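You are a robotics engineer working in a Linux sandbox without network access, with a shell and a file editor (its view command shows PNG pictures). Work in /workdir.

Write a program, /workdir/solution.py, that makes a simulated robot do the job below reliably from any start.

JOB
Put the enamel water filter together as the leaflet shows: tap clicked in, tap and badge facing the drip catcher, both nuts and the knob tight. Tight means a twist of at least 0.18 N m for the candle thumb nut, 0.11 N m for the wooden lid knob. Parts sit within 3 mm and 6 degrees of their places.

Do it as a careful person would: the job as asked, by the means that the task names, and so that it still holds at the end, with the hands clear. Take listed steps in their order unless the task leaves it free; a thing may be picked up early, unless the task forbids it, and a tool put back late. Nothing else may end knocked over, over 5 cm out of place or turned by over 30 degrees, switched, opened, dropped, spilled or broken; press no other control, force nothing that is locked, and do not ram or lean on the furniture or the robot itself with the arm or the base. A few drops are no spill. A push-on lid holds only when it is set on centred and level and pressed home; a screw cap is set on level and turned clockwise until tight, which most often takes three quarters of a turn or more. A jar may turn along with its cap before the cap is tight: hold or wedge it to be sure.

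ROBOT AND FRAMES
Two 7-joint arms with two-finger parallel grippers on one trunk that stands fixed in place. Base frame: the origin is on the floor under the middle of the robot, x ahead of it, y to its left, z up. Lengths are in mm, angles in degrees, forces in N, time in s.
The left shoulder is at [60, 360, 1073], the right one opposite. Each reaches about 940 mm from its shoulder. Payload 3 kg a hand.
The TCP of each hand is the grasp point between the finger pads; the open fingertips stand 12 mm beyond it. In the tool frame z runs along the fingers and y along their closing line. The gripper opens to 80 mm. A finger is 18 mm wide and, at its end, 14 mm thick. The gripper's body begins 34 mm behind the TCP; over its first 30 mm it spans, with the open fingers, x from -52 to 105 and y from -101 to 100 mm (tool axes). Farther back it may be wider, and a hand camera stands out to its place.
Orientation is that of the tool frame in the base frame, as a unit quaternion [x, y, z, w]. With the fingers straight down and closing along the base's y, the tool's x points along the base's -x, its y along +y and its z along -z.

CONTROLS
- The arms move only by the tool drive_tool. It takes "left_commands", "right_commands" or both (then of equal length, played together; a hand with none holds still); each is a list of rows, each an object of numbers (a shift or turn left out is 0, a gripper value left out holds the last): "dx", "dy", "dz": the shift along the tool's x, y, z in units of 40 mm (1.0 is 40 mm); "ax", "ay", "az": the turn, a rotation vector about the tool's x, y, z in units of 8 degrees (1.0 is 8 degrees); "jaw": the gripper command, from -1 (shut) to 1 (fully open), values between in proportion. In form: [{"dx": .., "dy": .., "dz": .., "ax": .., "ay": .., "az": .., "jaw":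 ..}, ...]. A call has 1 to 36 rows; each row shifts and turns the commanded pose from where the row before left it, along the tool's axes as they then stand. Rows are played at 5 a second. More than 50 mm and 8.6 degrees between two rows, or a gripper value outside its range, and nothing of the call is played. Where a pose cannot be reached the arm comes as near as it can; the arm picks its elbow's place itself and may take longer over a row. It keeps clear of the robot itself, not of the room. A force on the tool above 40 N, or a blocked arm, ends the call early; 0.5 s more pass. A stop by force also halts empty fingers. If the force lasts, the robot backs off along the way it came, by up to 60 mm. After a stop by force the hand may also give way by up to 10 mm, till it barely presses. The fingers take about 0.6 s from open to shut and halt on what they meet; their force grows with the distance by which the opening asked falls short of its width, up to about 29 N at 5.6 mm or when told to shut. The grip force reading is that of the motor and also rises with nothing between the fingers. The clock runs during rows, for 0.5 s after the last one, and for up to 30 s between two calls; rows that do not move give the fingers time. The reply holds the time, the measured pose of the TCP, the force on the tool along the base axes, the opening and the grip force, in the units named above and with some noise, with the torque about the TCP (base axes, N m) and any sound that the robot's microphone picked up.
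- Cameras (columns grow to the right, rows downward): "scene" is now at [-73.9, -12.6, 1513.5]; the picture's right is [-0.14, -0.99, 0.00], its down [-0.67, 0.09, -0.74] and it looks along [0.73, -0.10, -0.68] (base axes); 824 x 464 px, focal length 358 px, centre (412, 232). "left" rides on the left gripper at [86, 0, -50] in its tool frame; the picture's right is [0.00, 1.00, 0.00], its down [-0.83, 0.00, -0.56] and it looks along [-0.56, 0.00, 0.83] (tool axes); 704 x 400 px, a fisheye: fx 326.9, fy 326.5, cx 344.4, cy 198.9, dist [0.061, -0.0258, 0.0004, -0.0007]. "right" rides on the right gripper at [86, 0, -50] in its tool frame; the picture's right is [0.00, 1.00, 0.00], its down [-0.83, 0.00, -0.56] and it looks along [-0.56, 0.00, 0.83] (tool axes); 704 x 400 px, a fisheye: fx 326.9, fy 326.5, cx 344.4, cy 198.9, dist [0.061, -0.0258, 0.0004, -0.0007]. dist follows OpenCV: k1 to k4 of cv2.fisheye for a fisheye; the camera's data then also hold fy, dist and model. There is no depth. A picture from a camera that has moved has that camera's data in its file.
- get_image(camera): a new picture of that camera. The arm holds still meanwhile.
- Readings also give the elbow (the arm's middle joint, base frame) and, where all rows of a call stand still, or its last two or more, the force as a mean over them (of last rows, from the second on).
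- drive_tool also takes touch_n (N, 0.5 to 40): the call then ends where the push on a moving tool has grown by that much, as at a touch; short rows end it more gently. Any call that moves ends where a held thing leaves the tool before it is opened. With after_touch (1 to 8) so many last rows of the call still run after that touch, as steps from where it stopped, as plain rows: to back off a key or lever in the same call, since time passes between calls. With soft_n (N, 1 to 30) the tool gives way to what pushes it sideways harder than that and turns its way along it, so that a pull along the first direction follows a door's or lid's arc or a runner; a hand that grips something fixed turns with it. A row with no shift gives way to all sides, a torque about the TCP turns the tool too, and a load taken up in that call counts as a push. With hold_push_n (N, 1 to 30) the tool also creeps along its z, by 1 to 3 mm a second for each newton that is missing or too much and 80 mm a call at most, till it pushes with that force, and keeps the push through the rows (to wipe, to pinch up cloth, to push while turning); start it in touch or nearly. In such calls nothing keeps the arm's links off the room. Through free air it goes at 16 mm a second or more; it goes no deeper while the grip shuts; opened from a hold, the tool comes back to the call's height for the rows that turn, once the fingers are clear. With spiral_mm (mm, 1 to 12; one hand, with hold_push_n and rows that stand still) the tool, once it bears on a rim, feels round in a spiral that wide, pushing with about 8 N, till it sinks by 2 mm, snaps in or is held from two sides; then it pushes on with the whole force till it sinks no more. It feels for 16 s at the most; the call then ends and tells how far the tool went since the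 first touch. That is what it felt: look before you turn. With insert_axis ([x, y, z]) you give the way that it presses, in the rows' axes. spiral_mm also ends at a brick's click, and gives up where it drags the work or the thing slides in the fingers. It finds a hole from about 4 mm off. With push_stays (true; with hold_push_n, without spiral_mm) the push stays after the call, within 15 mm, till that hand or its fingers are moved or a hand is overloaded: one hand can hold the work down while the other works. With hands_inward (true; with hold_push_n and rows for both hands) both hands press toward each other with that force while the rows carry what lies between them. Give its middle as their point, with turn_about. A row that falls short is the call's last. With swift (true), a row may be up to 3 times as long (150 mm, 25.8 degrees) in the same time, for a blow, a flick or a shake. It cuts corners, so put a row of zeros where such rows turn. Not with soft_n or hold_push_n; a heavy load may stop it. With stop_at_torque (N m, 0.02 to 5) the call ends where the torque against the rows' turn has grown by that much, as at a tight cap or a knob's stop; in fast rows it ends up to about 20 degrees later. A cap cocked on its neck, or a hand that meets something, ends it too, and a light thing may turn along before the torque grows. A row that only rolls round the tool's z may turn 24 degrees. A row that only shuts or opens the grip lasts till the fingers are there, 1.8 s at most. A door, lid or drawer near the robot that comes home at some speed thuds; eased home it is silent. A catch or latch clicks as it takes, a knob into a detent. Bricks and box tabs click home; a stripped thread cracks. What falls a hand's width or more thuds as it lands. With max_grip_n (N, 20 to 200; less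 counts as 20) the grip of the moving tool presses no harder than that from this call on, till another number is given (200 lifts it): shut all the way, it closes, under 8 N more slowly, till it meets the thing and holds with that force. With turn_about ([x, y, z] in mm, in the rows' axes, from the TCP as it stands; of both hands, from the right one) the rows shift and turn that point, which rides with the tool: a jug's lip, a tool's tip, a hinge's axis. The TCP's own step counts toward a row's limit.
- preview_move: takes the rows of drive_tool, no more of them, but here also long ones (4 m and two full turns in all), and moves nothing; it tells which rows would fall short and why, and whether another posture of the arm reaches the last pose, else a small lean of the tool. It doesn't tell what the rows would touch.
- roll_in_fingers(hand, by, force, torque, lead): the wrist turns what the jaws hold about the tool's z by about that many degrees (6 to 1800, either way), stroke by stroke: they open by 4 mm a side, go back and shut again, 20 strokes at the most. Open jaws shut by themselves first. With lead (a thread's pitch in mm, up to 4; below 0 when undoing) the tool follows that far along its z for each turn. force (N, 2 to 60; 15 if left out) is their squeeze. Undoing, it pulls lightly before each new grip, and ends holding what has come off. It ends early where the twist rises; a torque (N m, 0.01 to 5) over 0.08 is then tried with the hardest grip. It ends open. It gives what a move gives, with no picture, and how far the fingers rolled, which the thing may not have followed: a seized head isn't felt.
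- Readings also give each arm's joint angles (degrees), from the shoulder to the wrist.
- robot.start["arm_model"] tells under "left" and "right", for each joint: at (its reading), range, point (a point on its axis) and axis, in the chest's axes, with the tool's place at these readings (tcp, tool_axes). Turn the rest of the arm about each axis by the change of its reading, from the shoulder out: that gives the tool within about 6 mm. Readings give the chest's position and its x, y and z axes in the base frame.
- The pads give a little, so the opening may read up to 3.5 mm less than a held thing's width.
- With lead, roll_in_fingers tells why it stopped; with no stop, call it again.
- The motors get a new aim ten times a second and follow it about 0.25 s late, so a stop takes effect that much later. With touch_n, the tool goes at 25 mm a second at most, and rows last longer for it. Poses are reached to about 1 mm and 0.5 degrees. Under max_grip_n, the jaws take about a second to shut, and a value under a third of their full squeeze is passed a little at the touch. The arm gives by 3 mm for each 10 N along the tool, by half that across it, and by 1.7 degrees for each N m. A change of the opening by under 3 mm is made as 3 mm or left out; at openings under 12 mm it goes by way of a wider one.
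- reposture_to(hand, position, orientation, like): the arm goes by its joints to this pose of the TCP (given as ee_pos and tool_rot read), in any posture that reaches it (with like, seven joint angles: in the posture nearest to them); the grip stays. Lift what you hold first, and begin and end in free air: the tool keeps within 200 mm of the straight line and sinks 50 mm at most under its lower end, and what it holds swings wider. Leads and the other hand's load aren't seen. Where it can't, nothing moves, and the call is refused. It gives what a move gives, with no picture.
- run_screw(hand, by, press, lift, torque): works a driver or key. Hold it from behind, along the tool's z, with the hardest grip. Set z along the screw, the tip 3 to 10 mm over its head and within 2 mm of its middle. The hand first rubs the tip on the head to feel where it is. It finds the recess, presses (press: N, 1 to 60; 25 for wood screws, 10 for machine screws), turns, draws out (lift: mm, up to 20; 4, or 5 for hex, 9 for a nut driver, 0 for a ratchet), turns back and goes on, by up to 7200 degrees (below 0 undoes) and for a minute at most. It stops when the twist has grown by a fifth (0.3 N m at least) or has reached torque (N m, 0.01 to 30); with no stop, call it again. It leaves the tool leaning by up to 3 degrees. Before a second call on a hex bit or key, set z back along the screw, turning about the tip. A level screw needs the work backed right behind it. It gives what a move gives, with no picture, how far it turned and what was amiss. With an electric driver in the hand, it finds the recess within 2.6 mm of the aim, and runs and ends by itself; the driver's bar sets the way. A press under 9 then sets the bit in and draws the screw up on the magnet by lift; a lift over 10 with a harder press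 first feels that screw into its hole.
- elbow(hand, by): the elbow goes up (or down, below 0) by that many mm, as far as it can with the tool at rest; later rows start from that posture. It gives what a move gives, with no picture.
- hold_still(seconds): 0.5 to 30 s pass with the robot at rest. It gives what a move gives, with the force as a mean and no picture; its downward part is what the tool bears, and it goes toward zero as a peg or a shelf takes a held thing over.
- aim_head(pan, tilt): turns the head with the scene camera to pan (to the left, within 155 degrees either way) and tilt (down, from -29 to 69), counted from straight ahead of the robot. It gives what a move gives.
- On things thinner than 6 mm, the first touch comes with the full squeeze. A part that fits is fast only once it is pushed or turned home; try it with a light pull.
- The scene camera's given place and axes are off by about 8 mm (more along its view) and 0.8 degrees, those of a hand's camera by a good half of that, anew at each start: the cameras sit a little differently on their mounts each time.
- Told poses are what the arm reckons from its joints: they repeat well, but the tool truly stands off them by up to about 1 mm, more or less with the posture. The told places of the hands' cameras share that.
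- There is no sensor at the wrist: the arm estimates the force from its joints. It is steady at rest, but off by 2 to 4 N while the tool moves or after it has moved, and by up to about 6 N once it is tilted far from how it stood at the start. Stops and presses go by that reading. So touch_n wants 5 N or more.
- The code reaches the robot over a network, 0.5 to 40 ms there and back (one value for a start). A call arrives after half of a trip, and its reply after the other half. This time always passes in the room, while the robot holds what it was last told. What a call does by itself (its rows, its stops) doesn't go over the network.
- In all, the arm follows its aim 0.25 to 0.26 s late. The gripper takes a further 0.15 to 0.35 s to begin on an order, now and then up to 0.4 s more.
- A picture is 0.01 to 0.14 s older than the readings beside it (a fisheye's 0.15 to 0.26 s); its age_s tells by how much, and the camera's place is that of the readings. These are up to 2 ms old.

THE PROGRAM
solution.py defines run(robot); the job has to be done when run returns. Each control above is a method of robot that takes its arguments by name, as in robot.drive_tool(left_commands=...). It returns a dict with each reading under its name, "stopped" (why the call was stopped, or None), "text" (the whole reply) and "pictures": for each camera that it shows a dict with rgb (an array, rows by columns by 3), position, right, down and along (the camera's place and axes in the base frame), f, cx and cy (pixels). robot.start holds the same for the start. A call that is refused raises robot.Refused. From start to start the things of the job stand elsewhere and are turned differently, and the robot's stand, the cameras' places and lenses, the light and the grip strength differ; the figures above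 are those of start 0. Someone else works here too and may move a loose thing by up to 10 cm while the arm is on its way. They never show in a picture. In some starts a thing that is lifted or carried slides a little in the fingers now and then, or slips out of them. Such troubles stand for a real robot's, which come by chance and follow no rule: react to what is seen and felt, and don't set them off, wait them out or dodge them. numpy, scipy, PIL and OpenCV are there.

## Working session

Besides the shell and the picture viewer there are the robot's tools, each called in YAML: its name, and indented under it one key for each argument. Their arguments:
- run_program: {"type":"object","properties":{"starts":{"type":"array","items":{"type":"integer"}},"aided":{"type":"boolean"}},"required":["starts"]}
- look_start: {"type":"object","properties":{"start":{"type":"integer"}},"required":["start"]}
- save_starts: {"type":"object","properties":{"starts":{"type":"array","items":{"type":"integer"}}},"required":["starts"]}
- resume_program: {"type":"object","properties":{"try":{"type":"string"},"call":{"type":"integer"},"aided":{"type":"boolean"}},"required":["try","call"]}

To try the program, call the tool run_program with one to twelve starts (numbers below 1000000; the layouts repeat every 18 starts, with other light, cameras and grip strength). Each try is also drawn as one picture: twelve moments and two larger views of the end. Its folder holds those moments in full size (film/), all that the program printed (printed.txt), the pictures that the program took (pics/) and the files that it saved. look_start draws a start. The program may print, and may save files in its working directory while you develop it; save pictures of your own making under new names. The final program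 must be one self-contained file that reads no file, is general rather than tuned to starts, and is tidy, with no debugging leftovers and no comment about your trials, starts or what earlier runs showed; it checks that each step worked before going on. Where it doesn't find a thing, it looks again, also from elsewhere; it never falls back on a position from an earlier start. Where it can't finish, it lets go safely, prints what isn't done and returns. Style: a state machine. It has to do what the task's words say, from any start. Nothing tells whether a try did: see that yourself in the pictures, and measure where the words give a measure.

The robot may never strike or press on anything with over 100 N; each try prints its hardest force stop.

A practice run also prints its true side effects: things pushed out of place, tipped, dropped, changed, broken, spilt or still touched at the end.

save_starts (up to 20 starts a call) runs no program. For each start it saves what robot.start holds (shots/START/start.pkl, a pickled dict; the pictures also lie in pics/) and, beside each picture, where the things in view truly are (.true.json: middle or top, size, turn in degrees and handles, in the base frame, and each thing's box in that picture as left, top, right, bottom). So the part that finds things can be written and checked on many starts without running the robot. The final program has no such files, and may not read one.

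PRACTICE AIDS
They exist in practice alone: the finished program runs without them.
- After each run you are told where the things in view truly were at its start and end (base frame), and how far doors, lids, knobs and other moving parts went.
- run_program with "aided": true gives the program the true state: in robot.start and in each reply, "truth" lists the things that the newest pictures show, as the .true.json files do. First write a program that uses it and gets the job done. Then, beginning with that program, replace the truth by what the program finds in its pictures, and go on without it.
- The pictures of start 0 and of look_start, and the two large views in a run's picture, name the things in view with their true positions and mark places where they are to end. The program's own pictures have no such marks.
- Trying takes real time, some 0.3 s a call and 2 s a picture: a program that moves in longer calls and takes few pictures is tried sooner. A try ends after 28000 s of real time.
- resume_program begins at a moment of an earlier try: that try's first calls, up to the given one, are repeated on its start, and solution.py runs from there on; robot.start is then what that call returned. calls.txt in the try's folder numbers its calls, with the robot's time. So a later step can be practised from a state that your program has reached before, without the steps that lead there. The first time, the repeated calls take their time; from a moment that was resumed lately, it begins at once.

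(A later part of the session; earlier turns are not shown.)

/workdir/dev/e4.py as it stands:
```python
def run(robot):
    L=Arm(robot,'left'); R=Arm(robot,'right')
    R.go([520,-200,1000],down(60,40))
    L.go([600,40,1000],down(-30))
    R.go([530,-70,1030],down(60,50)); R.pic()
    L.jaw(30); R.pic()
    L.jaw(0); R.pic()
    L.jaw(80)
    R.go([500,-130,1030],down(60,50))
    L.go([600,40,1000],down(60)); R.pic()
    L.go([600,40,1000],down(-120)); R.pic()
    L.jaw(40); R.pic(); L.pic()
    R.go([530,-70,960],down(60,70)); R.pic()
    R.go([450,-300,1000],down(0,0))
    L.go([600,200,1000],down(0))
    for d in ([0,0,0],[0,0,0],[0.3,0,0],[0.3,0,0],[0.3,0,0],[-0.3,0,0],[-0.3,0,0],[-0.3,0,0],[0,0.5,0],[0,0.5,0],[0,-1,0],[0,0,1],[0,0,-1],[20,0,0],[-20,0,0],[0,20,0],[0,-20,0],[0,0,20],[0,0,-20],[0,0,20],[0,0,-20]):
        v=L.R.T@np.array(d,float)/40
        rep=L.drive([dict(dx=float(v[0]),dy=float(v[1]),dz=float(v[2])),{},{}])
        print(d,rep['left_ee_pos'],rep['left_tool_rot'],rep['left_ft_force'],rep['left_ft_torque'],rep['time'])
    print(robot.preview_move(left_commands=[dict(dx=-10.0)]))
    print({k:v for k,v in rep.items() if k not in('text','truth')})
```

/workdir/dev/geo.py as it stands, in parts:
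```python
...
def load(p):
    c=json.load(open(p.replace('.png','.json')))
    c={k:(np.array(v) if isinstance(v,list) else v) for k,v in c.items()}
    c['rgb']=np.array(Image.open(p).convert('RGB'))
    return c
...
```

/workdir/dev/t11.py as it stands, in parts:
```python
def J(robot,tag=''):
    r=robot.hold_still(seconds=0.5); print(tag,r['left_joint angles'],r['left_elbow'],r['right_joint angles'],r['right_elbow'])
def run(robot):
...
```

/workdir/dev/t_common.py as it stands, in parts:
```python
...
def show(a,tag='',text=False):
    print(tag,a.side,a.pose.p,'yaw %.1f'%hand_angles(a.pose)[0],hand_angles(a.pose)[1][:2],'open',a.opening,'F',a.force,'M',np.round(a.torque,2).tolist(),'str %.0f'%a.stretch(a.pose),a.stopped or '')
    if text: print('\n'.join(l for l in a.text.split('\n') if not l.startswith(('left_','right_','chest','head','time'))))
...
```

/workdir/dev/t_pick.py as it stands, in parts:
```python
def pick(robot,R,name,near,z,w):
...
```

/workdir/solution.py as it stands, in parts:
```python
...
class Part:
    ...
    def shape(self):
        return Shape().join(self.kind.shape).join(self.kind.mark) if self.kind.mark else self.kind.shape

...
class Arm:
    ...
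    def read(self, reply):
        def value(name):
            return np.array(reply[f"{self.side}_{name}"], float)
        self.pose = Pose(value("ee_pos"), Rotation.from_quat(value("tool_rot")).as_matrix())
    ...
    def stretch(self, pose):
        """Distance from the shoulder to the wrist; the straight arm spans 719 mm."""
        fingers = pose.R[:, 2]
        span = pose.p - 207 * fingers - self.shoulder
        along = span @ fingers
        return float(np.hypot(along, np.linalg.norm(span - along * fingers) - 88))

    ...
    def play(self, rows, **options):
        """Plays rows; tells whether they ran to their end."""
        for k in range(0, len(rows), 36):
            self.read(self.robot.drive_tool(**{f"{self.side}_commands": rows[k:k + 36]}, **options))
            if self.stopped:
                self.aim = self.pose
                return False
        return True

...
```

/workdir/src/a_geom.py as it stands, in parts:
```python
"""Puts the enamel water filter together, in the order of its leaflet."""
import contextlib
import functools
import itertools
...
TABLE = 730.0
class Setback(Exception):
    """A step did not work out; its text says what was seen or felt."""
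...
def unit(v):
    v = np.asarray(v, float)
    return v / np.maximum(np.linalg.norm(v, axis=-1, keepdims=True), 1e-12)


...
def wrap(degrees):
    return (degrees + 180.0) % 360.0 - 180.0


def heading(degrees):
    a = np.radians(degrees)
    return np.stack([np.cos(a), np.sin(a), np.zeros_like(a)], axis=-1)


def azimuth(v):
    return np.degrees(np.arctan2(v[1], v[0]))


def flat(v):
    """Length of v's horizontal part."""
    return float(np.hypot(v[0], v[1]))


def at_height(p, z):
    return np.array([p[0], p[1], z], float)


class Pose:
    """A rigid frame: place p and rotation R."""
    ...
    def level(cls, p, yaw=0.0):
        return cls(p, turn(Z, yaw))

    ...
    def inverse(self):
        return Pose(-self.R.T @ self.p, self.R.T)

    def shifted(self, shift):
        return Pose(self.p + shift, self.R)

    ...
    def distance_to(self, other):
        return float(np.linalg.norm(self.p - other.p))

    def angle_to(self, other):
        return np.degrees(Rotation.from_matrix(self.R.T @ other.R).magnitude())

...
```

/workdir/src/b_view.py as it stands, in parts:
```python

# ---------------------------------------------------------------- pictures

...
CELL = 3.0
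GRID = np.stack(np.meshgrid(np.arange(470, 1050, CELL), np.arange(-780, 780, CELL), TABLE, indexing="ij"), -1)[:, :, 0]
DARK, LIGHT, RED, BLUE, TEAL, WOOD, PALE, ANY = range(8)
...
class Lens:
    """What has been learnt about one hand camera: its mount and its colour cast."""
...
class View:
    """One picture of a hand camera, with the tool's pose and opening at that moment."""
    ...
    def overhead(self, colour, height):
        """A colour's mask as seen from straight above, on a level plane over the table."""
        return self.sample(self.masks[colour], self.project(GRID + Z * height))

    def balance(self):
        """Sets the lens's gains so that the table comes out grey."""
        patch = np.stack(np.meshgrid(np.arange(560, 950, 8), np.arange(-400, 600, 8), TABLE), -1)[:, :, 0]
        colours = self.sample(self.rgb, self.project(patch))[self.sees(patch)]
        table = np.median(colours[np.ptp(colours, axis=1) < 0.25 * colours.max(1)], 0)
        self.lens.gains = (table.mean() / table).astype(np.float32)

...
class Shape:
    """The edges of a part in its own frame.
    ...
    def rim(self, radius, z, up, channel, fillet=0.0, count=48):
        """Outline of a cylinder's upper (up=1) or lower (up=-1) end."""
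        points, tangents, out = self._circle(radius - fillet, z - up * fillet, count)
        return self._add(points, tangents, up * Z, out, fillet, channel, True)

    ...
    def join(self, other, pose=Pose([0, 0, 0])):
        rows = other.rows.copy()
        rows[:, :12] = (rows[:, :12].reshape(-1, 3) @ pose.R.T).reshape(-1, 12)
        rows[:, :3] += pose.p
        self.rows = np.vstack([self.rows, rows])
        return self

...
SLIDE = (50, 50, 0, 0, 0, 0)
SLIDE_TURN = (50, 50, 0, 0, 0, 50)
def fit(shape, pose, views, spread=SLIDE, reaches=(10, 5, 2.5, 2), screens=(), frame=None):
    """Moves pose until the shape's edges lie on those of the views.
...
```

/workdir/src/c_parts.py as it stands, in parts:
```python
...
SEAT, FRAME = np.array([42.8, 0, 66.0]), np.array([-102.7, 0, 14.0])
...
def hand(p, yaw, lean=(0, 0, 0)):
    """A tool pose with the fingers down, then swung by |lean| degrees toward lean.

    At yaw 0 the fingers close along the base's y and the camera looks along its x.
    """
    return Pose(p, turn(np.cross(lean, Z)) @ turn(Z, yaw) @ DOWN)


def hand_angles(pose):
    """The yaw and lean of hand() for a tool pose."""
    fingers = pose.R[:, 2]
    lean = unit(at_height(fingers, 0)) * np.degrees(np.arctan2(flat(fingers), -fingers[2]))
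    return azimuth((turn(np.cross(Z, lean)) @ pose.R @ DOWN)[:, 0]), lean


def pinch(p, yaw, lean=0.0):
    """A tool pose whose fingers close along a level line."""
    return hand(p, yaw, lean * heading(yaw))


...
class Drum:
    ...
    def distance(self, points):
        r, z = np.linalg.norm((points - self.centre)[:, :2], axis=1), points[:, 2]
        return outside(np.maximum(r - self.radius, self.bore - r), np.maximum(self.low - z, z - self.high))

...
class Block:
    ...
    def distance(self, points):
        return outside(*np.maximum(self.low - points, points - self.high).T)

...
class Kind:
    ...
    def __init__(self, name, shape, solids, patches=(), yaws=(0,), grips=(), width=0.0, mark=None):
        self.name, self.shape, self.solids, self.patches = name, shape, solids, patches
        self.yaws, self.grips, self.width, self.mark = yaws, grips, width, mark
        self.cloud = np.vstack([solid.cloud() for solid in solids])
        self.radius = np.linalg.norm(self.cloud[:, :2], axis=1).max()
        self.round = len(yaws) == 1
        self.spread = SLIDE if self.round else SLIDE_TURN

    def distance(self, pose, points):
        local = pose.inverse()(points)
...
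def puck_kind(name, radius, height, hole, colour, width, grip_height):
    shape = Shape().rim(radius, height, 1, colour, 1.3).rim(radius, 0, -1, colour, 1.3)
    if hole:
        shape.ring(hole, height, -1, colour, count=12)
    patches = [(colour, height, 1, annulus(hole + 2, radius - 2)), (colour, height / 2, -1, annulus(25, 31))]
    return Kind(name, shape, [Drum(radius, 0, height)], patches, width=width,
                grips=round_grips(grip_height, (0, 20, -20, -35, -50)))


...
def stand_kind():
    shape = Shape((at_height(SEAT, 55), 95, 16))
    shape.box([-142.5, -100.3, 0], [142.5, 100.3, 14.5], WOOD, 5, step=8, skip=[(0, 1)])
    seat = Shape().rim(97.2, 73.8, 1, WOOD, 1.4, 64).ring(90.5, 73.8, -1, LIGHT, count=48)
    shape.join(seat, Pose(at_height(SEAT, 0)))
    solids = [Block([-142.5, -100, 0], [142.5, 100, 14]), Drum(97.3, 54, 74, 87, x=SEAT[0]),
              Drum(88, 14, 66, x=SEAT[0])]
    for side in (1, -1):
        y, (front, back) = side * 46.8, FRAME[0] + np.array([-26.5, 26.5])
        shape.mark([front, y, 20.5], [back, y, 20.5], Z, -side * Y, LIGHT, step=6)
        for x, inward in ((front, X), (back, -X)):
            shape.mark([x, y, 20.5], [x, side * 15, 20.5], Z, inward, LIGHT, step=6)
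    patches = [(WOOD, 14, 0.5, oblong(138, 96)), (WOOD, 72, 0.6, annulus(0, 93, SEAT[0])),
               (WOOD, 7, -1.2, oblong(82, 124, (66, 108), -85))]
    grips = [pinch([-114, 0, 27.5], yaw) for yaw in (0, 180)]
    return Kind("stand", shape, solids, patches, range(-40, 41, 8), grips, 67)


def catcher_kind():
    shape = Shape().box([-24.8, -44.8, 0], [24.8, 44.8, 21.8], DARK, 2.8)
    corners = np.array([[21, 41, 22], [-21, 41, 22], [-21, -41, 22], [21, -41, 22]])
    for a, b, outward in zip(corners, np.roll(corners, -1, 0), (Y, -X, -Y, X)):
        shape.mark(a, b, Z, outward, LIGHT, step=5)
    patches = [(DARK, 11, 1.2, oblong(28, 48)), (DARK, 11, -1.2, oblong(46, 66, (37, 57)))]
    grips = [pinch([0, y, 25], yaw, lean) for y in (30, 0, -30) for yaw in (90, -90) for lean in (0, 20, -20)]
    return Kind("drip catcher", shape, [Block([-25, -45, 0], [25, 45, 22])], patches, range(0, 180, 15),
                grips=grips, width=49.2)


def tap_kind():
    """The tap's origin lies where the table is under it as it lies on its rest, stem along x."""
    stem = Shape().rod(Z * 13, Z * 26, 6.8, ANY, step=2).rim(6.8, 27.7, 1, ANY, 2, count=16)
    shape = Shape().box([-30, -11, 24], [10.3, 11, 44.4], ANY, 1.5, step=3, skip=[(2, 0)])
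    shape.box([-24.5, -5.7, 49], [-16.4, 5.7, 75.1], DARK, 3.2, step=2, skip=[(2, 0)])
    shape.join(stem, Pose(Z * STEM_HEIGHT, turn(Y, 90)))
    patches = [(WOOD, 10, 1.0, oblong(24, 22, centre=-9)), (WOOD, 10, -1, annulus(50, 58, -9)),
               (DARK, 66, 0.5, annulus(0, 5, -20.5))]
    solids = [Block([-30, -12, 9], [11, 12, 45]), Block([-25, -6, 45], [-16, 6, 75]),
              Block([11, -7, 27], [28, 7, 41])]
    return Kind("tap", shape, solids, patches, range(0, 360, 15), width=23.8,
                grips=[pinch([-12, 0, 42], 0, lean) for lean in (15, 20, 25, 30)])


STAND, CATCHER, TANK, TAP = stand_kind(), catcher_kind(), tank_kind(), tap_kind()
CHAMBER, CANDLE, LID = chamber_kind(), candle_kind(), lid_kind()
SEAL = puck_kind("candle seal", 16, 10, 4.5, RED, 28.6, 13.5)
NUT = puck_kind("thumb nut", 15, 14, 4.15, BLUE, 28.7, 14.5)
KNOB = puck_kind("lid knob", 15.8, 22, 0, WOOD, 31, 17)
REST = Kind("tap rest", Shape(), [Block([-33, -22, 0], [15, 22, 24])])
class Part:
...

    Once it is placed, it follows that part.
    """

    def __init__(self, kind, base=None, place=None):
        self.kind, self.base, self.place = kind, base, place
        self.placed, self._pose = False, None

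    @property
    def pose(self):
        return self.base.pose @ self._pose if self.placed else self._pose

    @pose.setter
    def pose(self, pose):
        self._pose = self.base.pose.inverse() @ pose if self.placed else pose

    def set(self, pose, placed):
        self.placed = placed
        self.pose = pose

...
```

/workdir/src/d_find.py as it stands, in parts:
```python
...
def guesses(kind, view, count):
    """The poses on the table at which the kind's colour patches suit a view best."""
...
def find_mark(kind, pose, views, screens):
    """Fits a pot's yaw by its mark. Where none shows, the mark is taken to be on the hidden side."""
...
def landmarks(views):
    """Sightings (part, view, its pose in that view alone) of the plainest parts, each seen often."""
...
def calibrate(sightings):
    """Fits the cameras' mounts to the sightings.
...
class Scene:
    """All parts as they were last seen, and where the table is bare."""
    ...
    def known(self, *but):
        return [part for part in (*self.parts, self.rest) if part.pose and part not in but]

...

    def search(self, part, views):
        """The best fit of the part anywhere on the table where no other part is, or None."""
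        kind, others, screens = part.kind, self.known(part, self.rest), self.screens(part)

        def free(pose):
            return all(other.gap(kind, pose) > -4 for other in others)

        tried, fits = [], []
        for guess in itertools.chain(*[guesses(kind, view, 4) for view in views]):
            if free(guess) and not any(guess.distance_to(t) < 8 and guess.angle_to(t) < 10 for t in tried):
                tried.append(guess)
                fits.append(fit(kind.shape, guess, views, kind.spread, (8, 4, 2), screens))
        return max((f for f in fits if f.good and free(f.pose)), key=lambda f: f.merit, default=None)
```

View /workdir/pics/o.png

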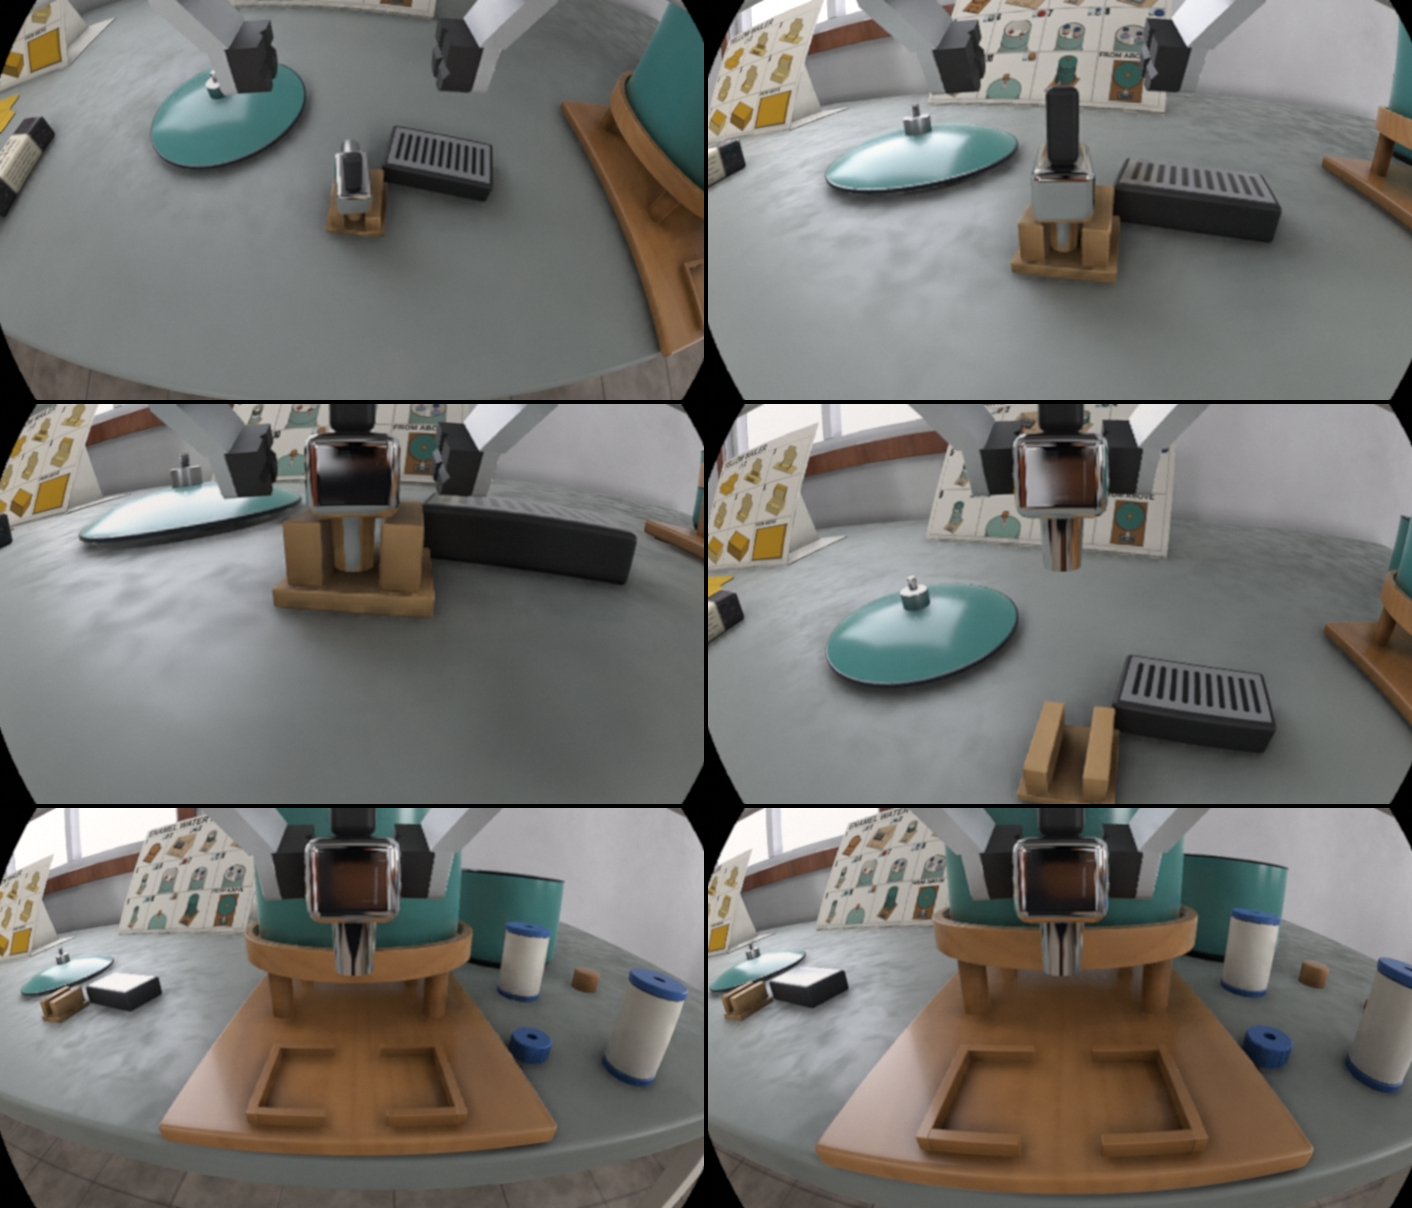

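```bash
cd /workdir; python3 - <<'EOF'
p='src/a_geom.py'; s=open(p).read()
s=s.replace("import contextlib\n","import collections\nimport contextlib\n")
open(p,'w').write(s)

p='src/c_parts.py'; s=open(p).read()
s=s.replace('''        self.radius = np.linalg.norm(self.cloud[:, :2], axis=1).max()
''','''        self.radius, self.height = np.linalg.norm(self.cloud[:, :2], axis=1).max(), self.cloud[:, 2].max()
''')
s=s.replace("        self.spread = SLIDE if self.round else SLIDE_TURN\n","        self.spread = SLIDE if self.round else SLIDE_TURN\n        self.gape = min(width + 26, 70)\n")
s=s.replace("    shape = Shape().rim(radius, height, 1, colour, 1.3)","    shape = Shape((0 * Z, radius - 1.5, height - 1)).rim(radius, height, 1, colour, 1.3)")
s=s.replace("pinch([-12, 0, 42], 0, lean) for lean in (15, 20, 25, 30)","pinch([-13, 0, 43.5], 0, lean) for lean in (20, 25, 30)")
s=s.replace('grips = [pinch([0, y, 25], yaw, lean) for y in (30, 0, -30) for yaw in (90, -90) for lean in (0, 20, -20)]','grips = [pinch([0, y, 25], yaw, lean) for y in (30, 0, -30) for yaw in (90, -90) for lean in (0, 20, -20, -35)]')
s=s.replace("grips, 67)","grips, 26)")
s=s.replace('NUT = puck_kind("thumb nut", 15, 14, 4.15, BLUE, 28.7, 14.5)','NUT = puck_kind("thumb nut", 15, 14, 4.15, BLUE, 28.7, 16)')
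open(p,'w').write(s)

p='src/d_find.py'; s=open(p).read()
s=s[:s.index('    def search(self, part, views):')]+'''    def sight(self, part, views, shape=None, spread=None, frame=None):
        """Fits the part near its known pose. Its height may give a little, as the camera's is unsure."""
        spread = spread or (10, 10, 1.5, 0, 0, 0 if part.kind.round else 10)
        nearest = min(view.pose.distance_to(part.pose.shifted(Z * part.kind.height / 2)) for view in views)
        reach = float(np.clip(1800 / nearest, 6, 16))
        return fit(shape or part.kind.shape, part.pose, views, spread, (reach, reach / 2, 3, 2),
                   self.screens(part), frame)

    def follow(self, part, views):
        """Brings the part's pose up to date if it is near where it was; tells whether it is."""
        found = self.sight(part, views)
        if found.good:
            part.pose = Pose.level(at_height(found.pose.p, part.pose.p[2]), found.pose.yaw)
        return found.good

    def search(self, part, views, within=np.inf):
        """Seeks the part on the table where no other part is; tells whether it was found."""
        kind, others, screens = part.kind, self.known(part, self.rest), self.screens(part)

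        def possible(pose):
            return ((not part.pose or flat(pose.p - part.pose.p) < within)
                    and all(other.gap(kind, pose) > -4 for other in others if not other.stands_on(part)))

        tried, fits = [], []
        for guess in itertools.chain(*[guesses(kind, view, 4) for view in views]):
            if possible(guess) and not any(guess.distance_to(t) < 8 and guess.angle_to(t) < 10 for t in tried):
                tried.append(guess)
                fits.append(fit(kind.shape, guess, views, kind.spread, (10, 5, 3, 2), screens))
        best = max((f for f in fits if f.good and possible(f.pose)), key=lambda f: f.merit, default=None)
        if best:
            yaw = part.pose.yaw if kind.round and part.pose else best.pose.yaw
            part.set(Pose.level(best.pose.p, yaw), False)
        return bool(best)

    def notice(self, view, *but):
        """Seeks the loose parts that this view should show and does not."""
        for part in self.known(self.rest, *but):
            if not part.placed:
                found = self.sight(part, [view])
                if found.expected >= 30 and found.support < 0.35:
                    self.search(part, [view], 130)

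    def find_yaw(self, pot, views):
        """Sets a pot's yaw by its mark; tells whether the mark showed."""
        found = find_mark(pot.kind, pot.pose, views, self.screens(pot))
        pot.pose = found.pose
        return found.hits >= 20 and found.support > 0.5

    def take_stock(self, views):
        """Finds all loose parts in a survey's views; gives those that did not show."""
        first = not self.known()
        if first:
            sightings = landmarks(views)
            if len(sightings) < 10:
                return self.parts
            calibrate(sightings)
        missing = [part for part in self.parts if not part.placed
                   and not (part.pose and self.follow(part, views)) and not self.search(part, views)]
        pots = [pot for pot in (self.tank, self.chamber) if not pot.placed and pot not in missing]
        if len(pots) == 2:
            poses = [pot.pose for pot in pots]
            poses.sort(key=lambda pose: max(find_mark(CHAMBER, pose, views, ()).merit, 0))
            self.tank.pose, self.chamber.pose = poses
        for pot in pots:
            self.find_yaw(pot, views)
        self.rest.pose = self.rest.pose or self.tap.pose
        self.bare = np.max([view.overhead(PALE, 0) for view in views], 0) > 0.5
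        return missing
'''
open(p,'w').write(s)

p='src/c_parts.py'; s=open(p).read()
s=s.replace('''    @property
    def goal(self):''','''    def stands_on(self, other):
        return self.placed and (self.base is other or self.base.stands_on(other))

    @property
    def goal(self):''')
open(p,'w').write(s)
EOF
cat > src/e_arm.py <<'EOF'


# ---------------------------------------------------------------- arms

FAST, CARRY, SLOW, CREEP, FEEL = 230.0, 120.0, 50.0, 15.0, 5.0
MAX_ROLL = 152.0

# The gripper as spheres (x, y, z, radius) in the tool frame; a finger's y counts from its pad.
FINGER = np.array([[x, y, z, r] for x in (-2.5, 2.5) for y, z, r in ((7, 5, 7), (9, -7, 8.5))] + [[0, 16, -21, 13]])
PALM = np.array([[x, y, -47, 13] for x in (-13, 0, 13) for y in range(-88, 89, 16)]
                + [[0, y, -75, 28] for y in range(-70, 71, 35)]
                + [[-39, 0, -50, 14], [45, 0, -52, 18], [66, 0, -52, 18], [87, 0, -52, 18]]
                + [[0, 0, -120, 45], [0, 0, -165, 52], [0, 0, -215, 58]])


class Arm:
    """One arm: its readings, its reach and bulk, what it holds, and its moves in base coordinates."""

    def __init__(self, robot, side):
        self.robot, self.side, self.sign = robot, side, 1 if side == "left" else -1
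        self.shoulder = np.array([60.0, 360.0 * self.sign, 1073.0])
        self.home = hand([580, 500 * self.sign, 1090], 0)
        self.lens, self.sounds = Lens(), ""
        self.load, self.hold, self.way_out = None, None, None
        self.read(robot.start)
        self.aim = self.pose

    def read(self, reply):
        def value(name):
            return np.array(reply[f"{self.side}_{name}"], float)
        self.pose = Pose(value("ee_pos"), Rotation.from_quat(value("tool_rot")).as_matrix())
        self.opening, self.force, self.torque = float(value("opening")), value("ft_force"), value("ft_torque")
        self.joints, self.stopped = value("joint angles"), reply["stopped"]
        self.sounds += "".join(line for line in reply["text"].splitlines() if line.startswith("heard"))

    def mid_yaw(self, point):
        """The hand's yaw at that point with the wrist's last joint in the middle of its range."""
        return azimuth(point - self.shoulder) - 45 * self.sign

    def roll(self, pose):
        return wrap(hand_angles(pose)[0] - self.mid_yaw(pose.p))

    def wrist(self, pose):
        """Where the forearm ends."""
        fingers = pose.R[:, 2]
        centre = pose.p - 207 * fingers
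        span = centre - self.shoulder
        return centre - 88 * unit(span - (span @ fingers) * fingers)

    def stretch(self, pose):
        """Distance from the shoulder to the wrist; the straight arm spans 719 mm."""
        return float(np.linalg.norm(self.wrist(pose) - self.shoulder))

    def strain(self, pose):
        """How near a pose is to the ends of the arm's range: 0 well within, inf beyond."""
        stretch = self.stretch(pose)
        if not 340 < stretch < 706:
            return np.inf
        roll = abs(self.roll(pose))
        if roll > MAX_ROLL:
            return np.inf
        return max(stretch - 670, 0) / 15 + max(450 - stretch, 0) / 30 + max(roll - 110, 0) / 30

    def body(self, pose, opening):
        """Spheres that fill the fingers, the hand and the forearm at a pose."""
        finger = FINGER + [0, opening / 2, 0, 0]
        spheres = np.vstack([finger, finger * [1, -1, 1, 1], PALM])
        wrist = self.wrist(pose)
        span = min(self.stretch(pose), 718)
        back, along = unit(self.shoulder - wrist), (span ** 2 + 393 ** 2 - 326 ** 2) / (2 * span)
        forearm = along * back + np.sqrt(max(393 ** 2 - along ** 2, 0)) * unit(Z - back[2] * back)
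        return np.vstack([np.c_[pose(spheres[:, :3]), spheres[:, 3]],
                          [[*(wrist + share * forearm), 70] for share in (0, 0.2, 0.4, 0.6)]])

    def between(self, start, end, step, swing):
        """Poses on the straight way to end, at most step mm and swing degrees apart.

        The hand turns the way round that keeps the wrist within its range.
        """
        (_, lean0), (_, lean1) = hand_angles(start), hand_angles(end)
        yaw0, yaw1 = (self.mid_yaw(pose.p) + self.roll(pose) for pose in (start, end))
        angle = np.hypot(yaw1 - yaw0, np.linalg.norm(lean1 - lean0))
        count = int(max(start.distance_to(end) / step, angle / swing)) + 1
        return [hand(start.p + s * (end.p - start.p), yaw0 + s * (yaw1 - yaw0), lean0 + s * (lean1 - lean0))
                for s in np.arange(1, count + 1) / count]

    def play(self, rows, **options):
        """Plays rows; tells whether they ran to their end."""
        for k in range(0, len(rows), 36):
            self.read(self.robot.drive_tool(**{f"{self.side}_commands": rows[k:k + 36]}, **options))
            if self.stopped:
                self.aim = self.pose
                return False
        return True

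    def move(self, *targets, speed=FAST, **options):
        """Goes straight from target to target; tells whether it got to the last."""
        rows, last = [], self.aim
        for target in targets:
            for pose in self.between(last, target, speed / 5, np.clip(speed / 20, 1, 8)):
                step = last.inverse() @ pose
                values = np.r_[step.p / 40, Rotation.from_matrix(step.R).as_rotvec(degrees=True) / 8]
                rows.append(dict(zip(("dx", "dy", "dz", "ax", "ay", "az"), map(float, values))))
                last = pose
            rows.append({})
        if self.play(rows, **options):
            self.aim = last
            if self.pose.distance_to(last) < 12 and self.pose.angle_to(last) < 5:
                return True
            self.aim = self.pose
        return False

    def settle(self, target):
        """Goes to a target close by and takes out what is left between it and the measured pose."""
        self.move(target, speed=SLOW)
        for _ in range(3):
            if self.stopped or self.pose.distance_to(target) < 0.35:
                break
            self.aim = Pose(target.p - 0.7 * (target.p - self.pose.p), self.pose.R)
            self.move(target, speed=SLOW)

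    def jaws(self, opening):
        self.play([{"jaw": float(np.clip(opening / 40 - 1, -1, 1))}, {}, {}])

    def grips(self, kind):
        return self.opening > 1.5 and abs(self.opening - kind.width) < 4

    def rest(self):
        self.read(self.robot.hold_still(seconds=0.5))

    def unwind(self):
        """Brings the elbow back over the arm if it has wandered to a side."""
        if abs(self.joints[2]) > 30:
            orientation = Rotation.from_matrix(self.aim.R).as_quat().tolist()
            with contextlib.suppress(self.robot.Refused):
                self.read(self.robot.reposture_to(hand=self.side, position=self.aim.p.tolist(),
                                                  orientation=orientation, like=[0, 20, 0, 100, 0, 60, 0]))
            self.aim = self.pose

    def look(self):
        self.rest()
        picture = self.robot.get_image(camera=self.side)["pictures"][self.side]
        return View(picture, self.lens, self.pose, self.opening)
EOF
cat > src/f_plan.py <<'EOF'


# ---------------------------------------------------------------- planning

Plan = collections.namedtuple("Plan", "cost arm grip goal")
LEAFLETS_X = 1005.0
STAND_X = 662.0
HOVER = 60.0


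def spins(pose):
    return [pose @ Pose.level(0 * Z, yaw) for yaw in range(0, 360, 15)]


class Planner:
    """Chooses ways, grips and places that keep the arms clear of the scene."""

    def __init__(self, scene, arms):
        self.scene, self.arms = scene, arms

    def gaps(self, arm, poses, opening, but=(), loaded=False):
        """For each pose, how near the arm (with its load, if loaded) comes to anything."""
        spheres = np.array([arm.body(pose, opening) for pose in poses])
        gaps = np.minimum(LEAFLETS_X - spheres[..., 0], spheres[..., 2] - TABLE)
        gaps[:, :2 * len(FINGER)] = np.inf
        if loaded:
            cloud = np.array([(pose @ arm.hold)(arm.load.kind.cloud) for pose in poses])
            spheres = np.hstack([spheres, np.pad(cloud, ((0, 0), (0, 0), (0, 1)))])
            gaps = np.hstack([gaps, np.full(cloud.shape[:2], np.inf)])
        centres, radii = spheres[..., :3], spheres[..., 3]
        for part in self.scene.known(*but):
            near = np.linalg.norm((centres - part.pose.p)[..., :2], axis=-1) < part.kind.radius + radii + 40
            if near.any():
                gaps[near] = np.minimum(gaps[near], part.distance(centres[near]))
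        return (gaps - radii).min(1)

    def route(self, arm, target):
        """The waypoints of a short and roomy way to the target, or None."""
        start = arm.aim

        def exits(pose, z):
            inward = unit(at_height(arm.shoulder - pose.p, 0))
            return [Pose(at_height(pose.p + pull * inward, z), pose.R) for pull in (0, 60, 130)]

        def length(way):
            return sum(a.distance_to(b) for a, b in zip([start, *way], way))

        ways, low = [[target]], max(start.p[2], target.p[2])
        for z in (low, low + 15, *range(int(low) + 40, 1170, 50)):
            for first, last in itertools.product(exits(start, z), exits(target, z)):
                middle = arm.between(first, last, 1e3, 1e3)[0]
                detour = Pose([540, (first.p[1] + last.p[1]) / 2, z], middle.R)
                ways += [[first, last, target], [first, detour, last, target]]
        least = min(3.0, self.gaps(arm, [start], arm.opening, [arm.load], bool(arm.load))[0] - 0.5)
        best_cost, best = np.inf, None
        for way in sorted(ways, key=length):
            if length(way) > best_cost:
                break
            poses = [pose for a, b in zip([start, *way], way) for pose in arm.between(a, b, 20, 10)]
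            strain = max(arm.strain(pose) for pose in poses[len(way) > 1:])
            if strain < np.inf:
                gaps = self.gaps(arm, poses, arm.opening, [arm.load], bool(arm.load))
                cost = length(way) + 30 * strain + 4 * np.maximum(30 - gaps, 0).sum()
                if gaps.min() > least and cost < best_cost:
                    best_cost, best = cost, way
        return best

    def effort(self, arm, pose, rise, opening, but):
        """How awkward it is to come down by rise to a pose: 0 at best, inf if it cannot be done."""
        strain = max(arm.strain(pose), arm.strain(pose.shifted(Z * rise)))
        if strain == np.inf:
            return strain
        gap = self.gaps(arm, [pose.shifted(Z * rise * s) for s in (0, 0.3, 0.65, 1)], opening, but).min()
        lean = np.linalg.norm(hand_angles(pose)[1])
        return strain + 20 / max(gap, 1) + lean / 20 if gap > 1.5 else np.inf

    def transfer(self, part, goals, hover_z, grips=None, arms=None):
        """The easiest Plan that takes the part to one of the goals (cost, pose), or None."""
        kind, but = part.kind, (part, self.scene.rest) if part.kind is TAP else (part,)
        picks = [(self.effort(arm, part.pose @ grip, HOVER, kind.gape, but), arm, grip)
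                 for arm in arms or self.arms for grip in grips or kind.grips]
        best, efforts = Plan(np.inf, None, None, None), {}
        for cost, arm, grip in sorted(picks, key=lambda pick: pick[0]):
            for extra, goal in goals:
                if cost + extra < best.cost:
                    pose = goal @ grip
                    key = (arm, *np.round(pose.p, 1), *np.round(pose.R.ravel(), 2))
                    if key not in efforts:
                        efforts[key] = self.effort(arm, pose, hover_z - goal.p[2], kind.width + 12, (part,))
                    if cost + extra + efforts[key] < best.cost:
                        best = Plan(cost + extra + efforts[key], arm, grip, goal)
        return best if best.arm else None

    def sweep(self, target):
        """The poses that the stand passes on its way to a target."""
        start = self.scene.stand.pose
        return [Pose.level(start.p + s * (target.p - start.p), start.yaw + s * wrap(target.yaw - start.yaw))
                for s in np.linspace(0.2, 1, 5)]

    def in_way(self, target):
        stand = self.scene.stand
        return [part for part in self.scene.known(stand) if not part.placed
                and min(part.gap(STAND, pose) for pose in self.sweep(target))
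                < min(14, part.gap(STAND, stand.pose) - 1)]

    def stand_target(self):
        """Where both hands reach all of the filter, with the fewest parts to be moved aside."""
        scene = self.scene
        side = 0.2 * np.mean([part.pose.p[1] for part in scene.known() if part.kind.radius < 30])
        burdens = {TAP: 100, REST: 100, LID: 5, TANK: 5, CHAMBER: 5}

        def cost(target):
            return (((target.p[1] - side) / 45) ** 2 + abs(target.yaw) / 15
                    + sum(burdens.get(part.kind, 1) for part in self.in_way(target)))

        return min((Pose.level([STAND_X, y, TABLE], yaw) for y in range(-100, 101, 10) for yaw in (-6, 0, 6)),
                   key=cost)

    def spots(self, part, target, arms):
        """Goals (cost, pose) on the bare table, off the stand's way, that these arms reach well."""
        scene, kind = self.scene, part.kind
        cells = GRID[::6, ::6].reshape(-1, 3)
        room = CELL * ndimage.distance_transform_edt(np.pad(scene.bare, 1))[1:-1:6, 1:-1:6].ravel() + 20
        for other in scene.known(part):
            room = np.minimum(room, other.distance(cells + Z * 10) - other.kind.height / 6)
        for pose in self.sweep(target):
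            room = np.minimum(room, STAND.distance(pose, cells + Z * 10))
        room = np.minimum(room, np.linalg.norm((cells - target(SEAT))[:, :2], axis=1) - 130) - kind.radius
        costs = 80 / np.clip(room, 1, 80) + np.linalg.norm(cells - part.pose.p, axis=1) / 400
        goals = []
        for arm in arms:
            span = np.linalg.norm((cells - arm.shoulder)[:, :2], axis=1)
            usable = (room > 20) & (span > 520) & (span < 740)
            for _ in range(4):
                if usable.any():
                    k = np.where(usable, costs, np.inf).argmin()
                    goals += [(costs[k], pose) for pose in spins(Pose.level(cells[k], part.pose.yaw))]
                    usable &= np.linalg.norm(cells - cells[k], axis=1) > 60
        return goals
EOF
cat > src/g_work.py <<'EOF'


# ---------------------------------------------------------------- handling

SURVEY = (((580, 500, 1090), 0), ((700, 480, 980), -70), ((700, 120, 980), 70), ((600, 200, 1090), 0))
IN_HAND = (1.5, 1.5, 3, 1, 1, 0.5)
HUNG = (1, 1, 3, 3, 2, 1)


class Worker:
    """Looks, fetches and sets down; raises Setback where something does not work out."""

    def __init__(self, robot):
        self.arms = [Arm(robot, "left"), Arm(robot, "right")]
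        self.scene = Scene()
        self.planner = Planner(self.scene, self.arms)
        self.busy = None

    def other(self, arm):
        return self.arms[arm is self.arms[0]]

    def go(self, arm, *targets, **options):
        arrived = arm.move(*targets, **options)
        self.check_load(arm)
        if not arrived:
            raise Setback(f"the {arm.side} hand stopped on its way: {arm.stopped or 'it fell short'}")

    def check_load(self, arm):
        part = arm.load
        if part:
            part.pose = arm.pose @ arm.hold
            if not arm.grips(part.kind):
                part.pose, arm.load = Pose.level(at_height(part.pose.p, TABLE), part.pose.yaw), None
                raise Setback(f"the {part.kind.name} is no longer in the fingers")

    def travel(self, arm, target, alone=True):
        """Takes the hand to a pose round whatever is in the way; if alone, the other hand parks first."""
        if alone:
            self.park(self.other(arm))
        way = self.planner.route(arm, target)
        if not way:
            raise Setback(f"there is no free way for the {arm.side} hand")
        arm.way_out = None
        self.go(arm, *way, speed=CARRY if arm.load else FAST)
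        self.busy = arm

    def park(self, arm):
        if arm.aim.distance_to(arm.home) > 20:
            self.travel(arm, arm.home, alone=False)
            arm.unwind()

    def look(self, arm):
        view = arm.look()
        self.check_load(arm)
        self.scene.notice(view, *(each.load for each in self.arms))
        return view

    def survey(self, shift):
        """Pictures of the whole table by both hands, from poses moved by shift."""
        views = []
        for arm in self.arms:
            arm.jaws(80)
            for (x, y, z), yaw in SURVEY:
                pose = hand(np.array([x, y * arm.sign, z]) + shift, yaw * arm.sign)
                if self.planner.effort(arm, pose, 0, 80, ()) < 3:
                    self.travel(arm, pose)
                    views.append(arm.look())
            if not self.scene.known():
                views[-1].balance()
        return views

    def view_filter(self, top, back=110.0, rise=90.0, arm=None, yaw=0.0):
        """A picture of the filter from in front of its top part and above it."""
        arm, stand = arm or self.busy, self.scene.stand.pose
        point = at_height(stand(SEAT) - back * heading(stand.yaw + yaw), top.pose.p[2] + top.kind.height + rise)
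        poses = [pinch(point, stand.yaw + yaw, lean) for lean in (0, 10, 20)]
        self.travel(arm, min(poses, key=lambda pose: round(arm.strain(pose), 0)))
        return self.look(arm)

    def locate(self, part, arm):
        """Measures a part from where the hand is, else from higher up."""
        for _ in range(3):
            views = [self.look(arm)]
            if self.scene.follow(part, views) or (not part.placed and self.scene.search(part, views, 130)):
                return
            self.travel(arm, arm.aim.shifted(Z * 70))
        raise Setback(f"the {part.kind.name} is not where it was seen last")

    def reach_for(self, part, plan, alone=True):
        """Brings the open fingers to the plan's grip; tells whether the part has stayed for it."""
        arm, planned = plan.arm, part.pose
        arm.jaws(part.kind.gape)
        self.travel(arm, (planned @ plan.grip).shifted(Z * HOVER), alone)
        self.locate(part, arm)
        if part.pose.distance_to(planned) > 10 or part.pose.angle_to(planned) > 8:
            return False
        grip = part.pose @ plan.grip
        arm.way_out = grip.shifted(Z * HOVER)
        self.go(arm, arm.way_out, speed=SLOW)
        arm.move(grip, speed=CREEP, touch_n=10)
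        down = arm.pose.p[2] < grip.p[2] + 3
        if down and self.scene.follow(part, [self.look(arm)]):
            down = grip.distance_to(part.pose @ plan.grip) < 6
            if down:
                arm.settle(part.pose @ plan.grip)
        if not down:
            self.go(arm, arm.way_out, speed=SLOW)
        return down

    def fetch(self, part, choose):
        """Picks the part up by the Plan that choose() gives, and gives that plan; None without one."""
        for _ in range(5):
            plan = choose()
            if not plan:
                return None
            if self.reach_for(part, plan):
                arm = plan.arm
                arm.jaws(0)
                if not arm.grips(part.kind):
                    arm.jaws(part.kind.gape)
                    raise Setback(f"the fingers did not close on the {part.kind.name}")
                part.set(part.pose, False)
                hold = arm.pose.inverse() @ part.pose
                arm.load, arm.hold = part, hold.shifted(-Y * hold(plan.grip.p)[1])
                self.go(arm, arm.aim.shifted(Z * 35), speed=SLOW)
                return plan
        raise Setback(f"the fingers did not get round the {part.kind.name}")

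    def check_hold(self, arm, view):
        """Measures how the load sits in the fingers."""
        kind = arm.load.kind
        spread = HUNG if kind.radius > 40 else IN_HAND
        found = self.scene.sight(arm.load, [view], spread=spread, frame=arm.pose)
        if found.good:
            arm.hold, arm.load.pose = arm.pose.inverse() @ found.pose, found.pose
        elif found.expected >= 30 and found.support < 0.3:
            raise Setback(f"the {kind.name} has shifted in the fingers")

    def align(self, arm, base, place, height):
        """Brings the load to height over its place on base, by what one picture shows of both.

        Gives the tool's pose with the load in that place.
        """
        for _ in range(4):
            view = self.look(arm)
            self.check_hold(arm, view)
            found = self.scene.sight(base, [view], spread=(3, 3, 1.5, 0, 0, 0 if base.kind.round else 1))
            if found.expected >= 40 and found.support < 0.3:
                raise Setback(f"the {base.kind.name} is not where it was seen last")
            target = (found.pose if found.good else base.pose) @ place @ arm.hold.inverse()
            above = target.shifted(Z * height)
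            if flat(above.p - arm.pose.p) < 0.6 and abs(above.p[2] - arm.pose.p[2]) < 3:
                break
            arm.settle(above)
        return target

    def lower(self, arm, target, beyond):
        """Feels its way down; gives how far above the target the hand has stopped."""
        arm.move(target.shifted(-Z * beyond), speed=FEEL, touch_n=9)
        self.check_load(arm)
        return arm.pose.p[2] - target.p[2]

    def let_go(self, arm, pose, placed):
        arm.load.set(pose, placed)
        width, arm.load = arm.load.kind.width, None
        arm.jaws(max(width + 12, 26))

    def back_off(self, arm):
        self.go(arm, arm.way_out, speed=SLOW)
        arm.way_out = None

    def put_on_table(self, arm, goal):
        part, target = arm.load, goal @ arm.hold.inverse()
        self.travel(arm, target.shifted(Z * 35))
        self.check_hold(arm, self.look(arm))
        target = goal @ arm.hold.inverse()
        arm.way_out = target.shifted(Z * HOVER)
        self.go(arm, target.shifted(Z * 12), speed=CREEP, touch_n=10)
        if self.lower(arm, target, 5) > 5:
            raise Setback(f"the {part.kind.name} has met something on its way down")
        self.let_go(arm, goal, False)
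        self.back_off(arm)
        self.locate(part, arm)

    def relay(self, part, target, arms):
        """Moves a part to a free spot that these arms reach well; tells whether there was a way."""
        plan = self.fetch(part, lambda: self.planner.transfer(
            part, self.planner.spots(part, target, arms), TABLE + 35))
        if plan:
            self.put_on_table(plan.arm, plan.goal)
        return bool(plan)

    def bring(self, part, places, hover, grips=None):
        """Carries a part to hover mm over its base's origin, above one of the places (cost, pose).

        A part that no hand can take there at once is first put where one can. Gives the arm and place.
        """
        base, scene = part.base, self.scene

        def choose():
            goals = [(cost, base.pose @ place) for cost, place in places]
            return self.planner.transfer(part, goals, base.pose.p[2] + hover, grips)

        def able(arm):
            return any(arm.strain(at_hover(base.pose @ place) @ grip) < np.inf
                       for _, place in places[:24] for grip in (grips or part.kind.grips)[:10])

        def at_hover(pose):
            return Pose(at_height(pose.p, base.pose.p[2] + hover), pose.R)

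        for _ in range(3):
            plan = self.fetch(part, choose)
            if plan:
                self.travel(plan.arm, at_hover(plan.goal) @ plan.arm.hold.inverse())
                plan.arm.way_out = plan.arm.aim
                return plan.arm, base.pose.inverse() @ plan.goal
            neighbours = [each for each in scene.known(part, scene.stand, scene.tap, scene.rest)
                          if not each.placed and each.gap(part.kind, part.pose) < 100]
            neighbours.sort(key=lambda each: each.gap(part.kind, part.pose))
            movable = [(part, list(filter(able, self.arms)))] * (part.kind is not TAP)
            if not any(self.relay(each, scene.stand.pose, arms)
                       for each, arms in movable + [(each, self.arms) for each in neighbours]):
                break
        raise Setback(f"no hand can take the {part.kind.name} to its place")

    def discard(self, arm):
        """Puts whatever the hand holds down on a free spot."""
        part, grip = arm.load, arm.hold.inverse()
        goals = self.planner.spots(part, self.scene.stand.pose, [arm])
        if part.kind is TAP:
            goals = [(0, self.scene.rest.pose)]
        costs = [cost + self.planner.effort(arm, goal @ grip, HOVER, part.kind.gape, (part, self.scene.rest))
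                 for cost, goal in goals]
        if min(costs, default=np.inf) == np.inf:
            raise Setback(f"there is no free spot for the {part.kind.name}")
        self.put_on_table(arm, goals[np.argmin(costs)][1])
EOF
```

```text
(no output)
```

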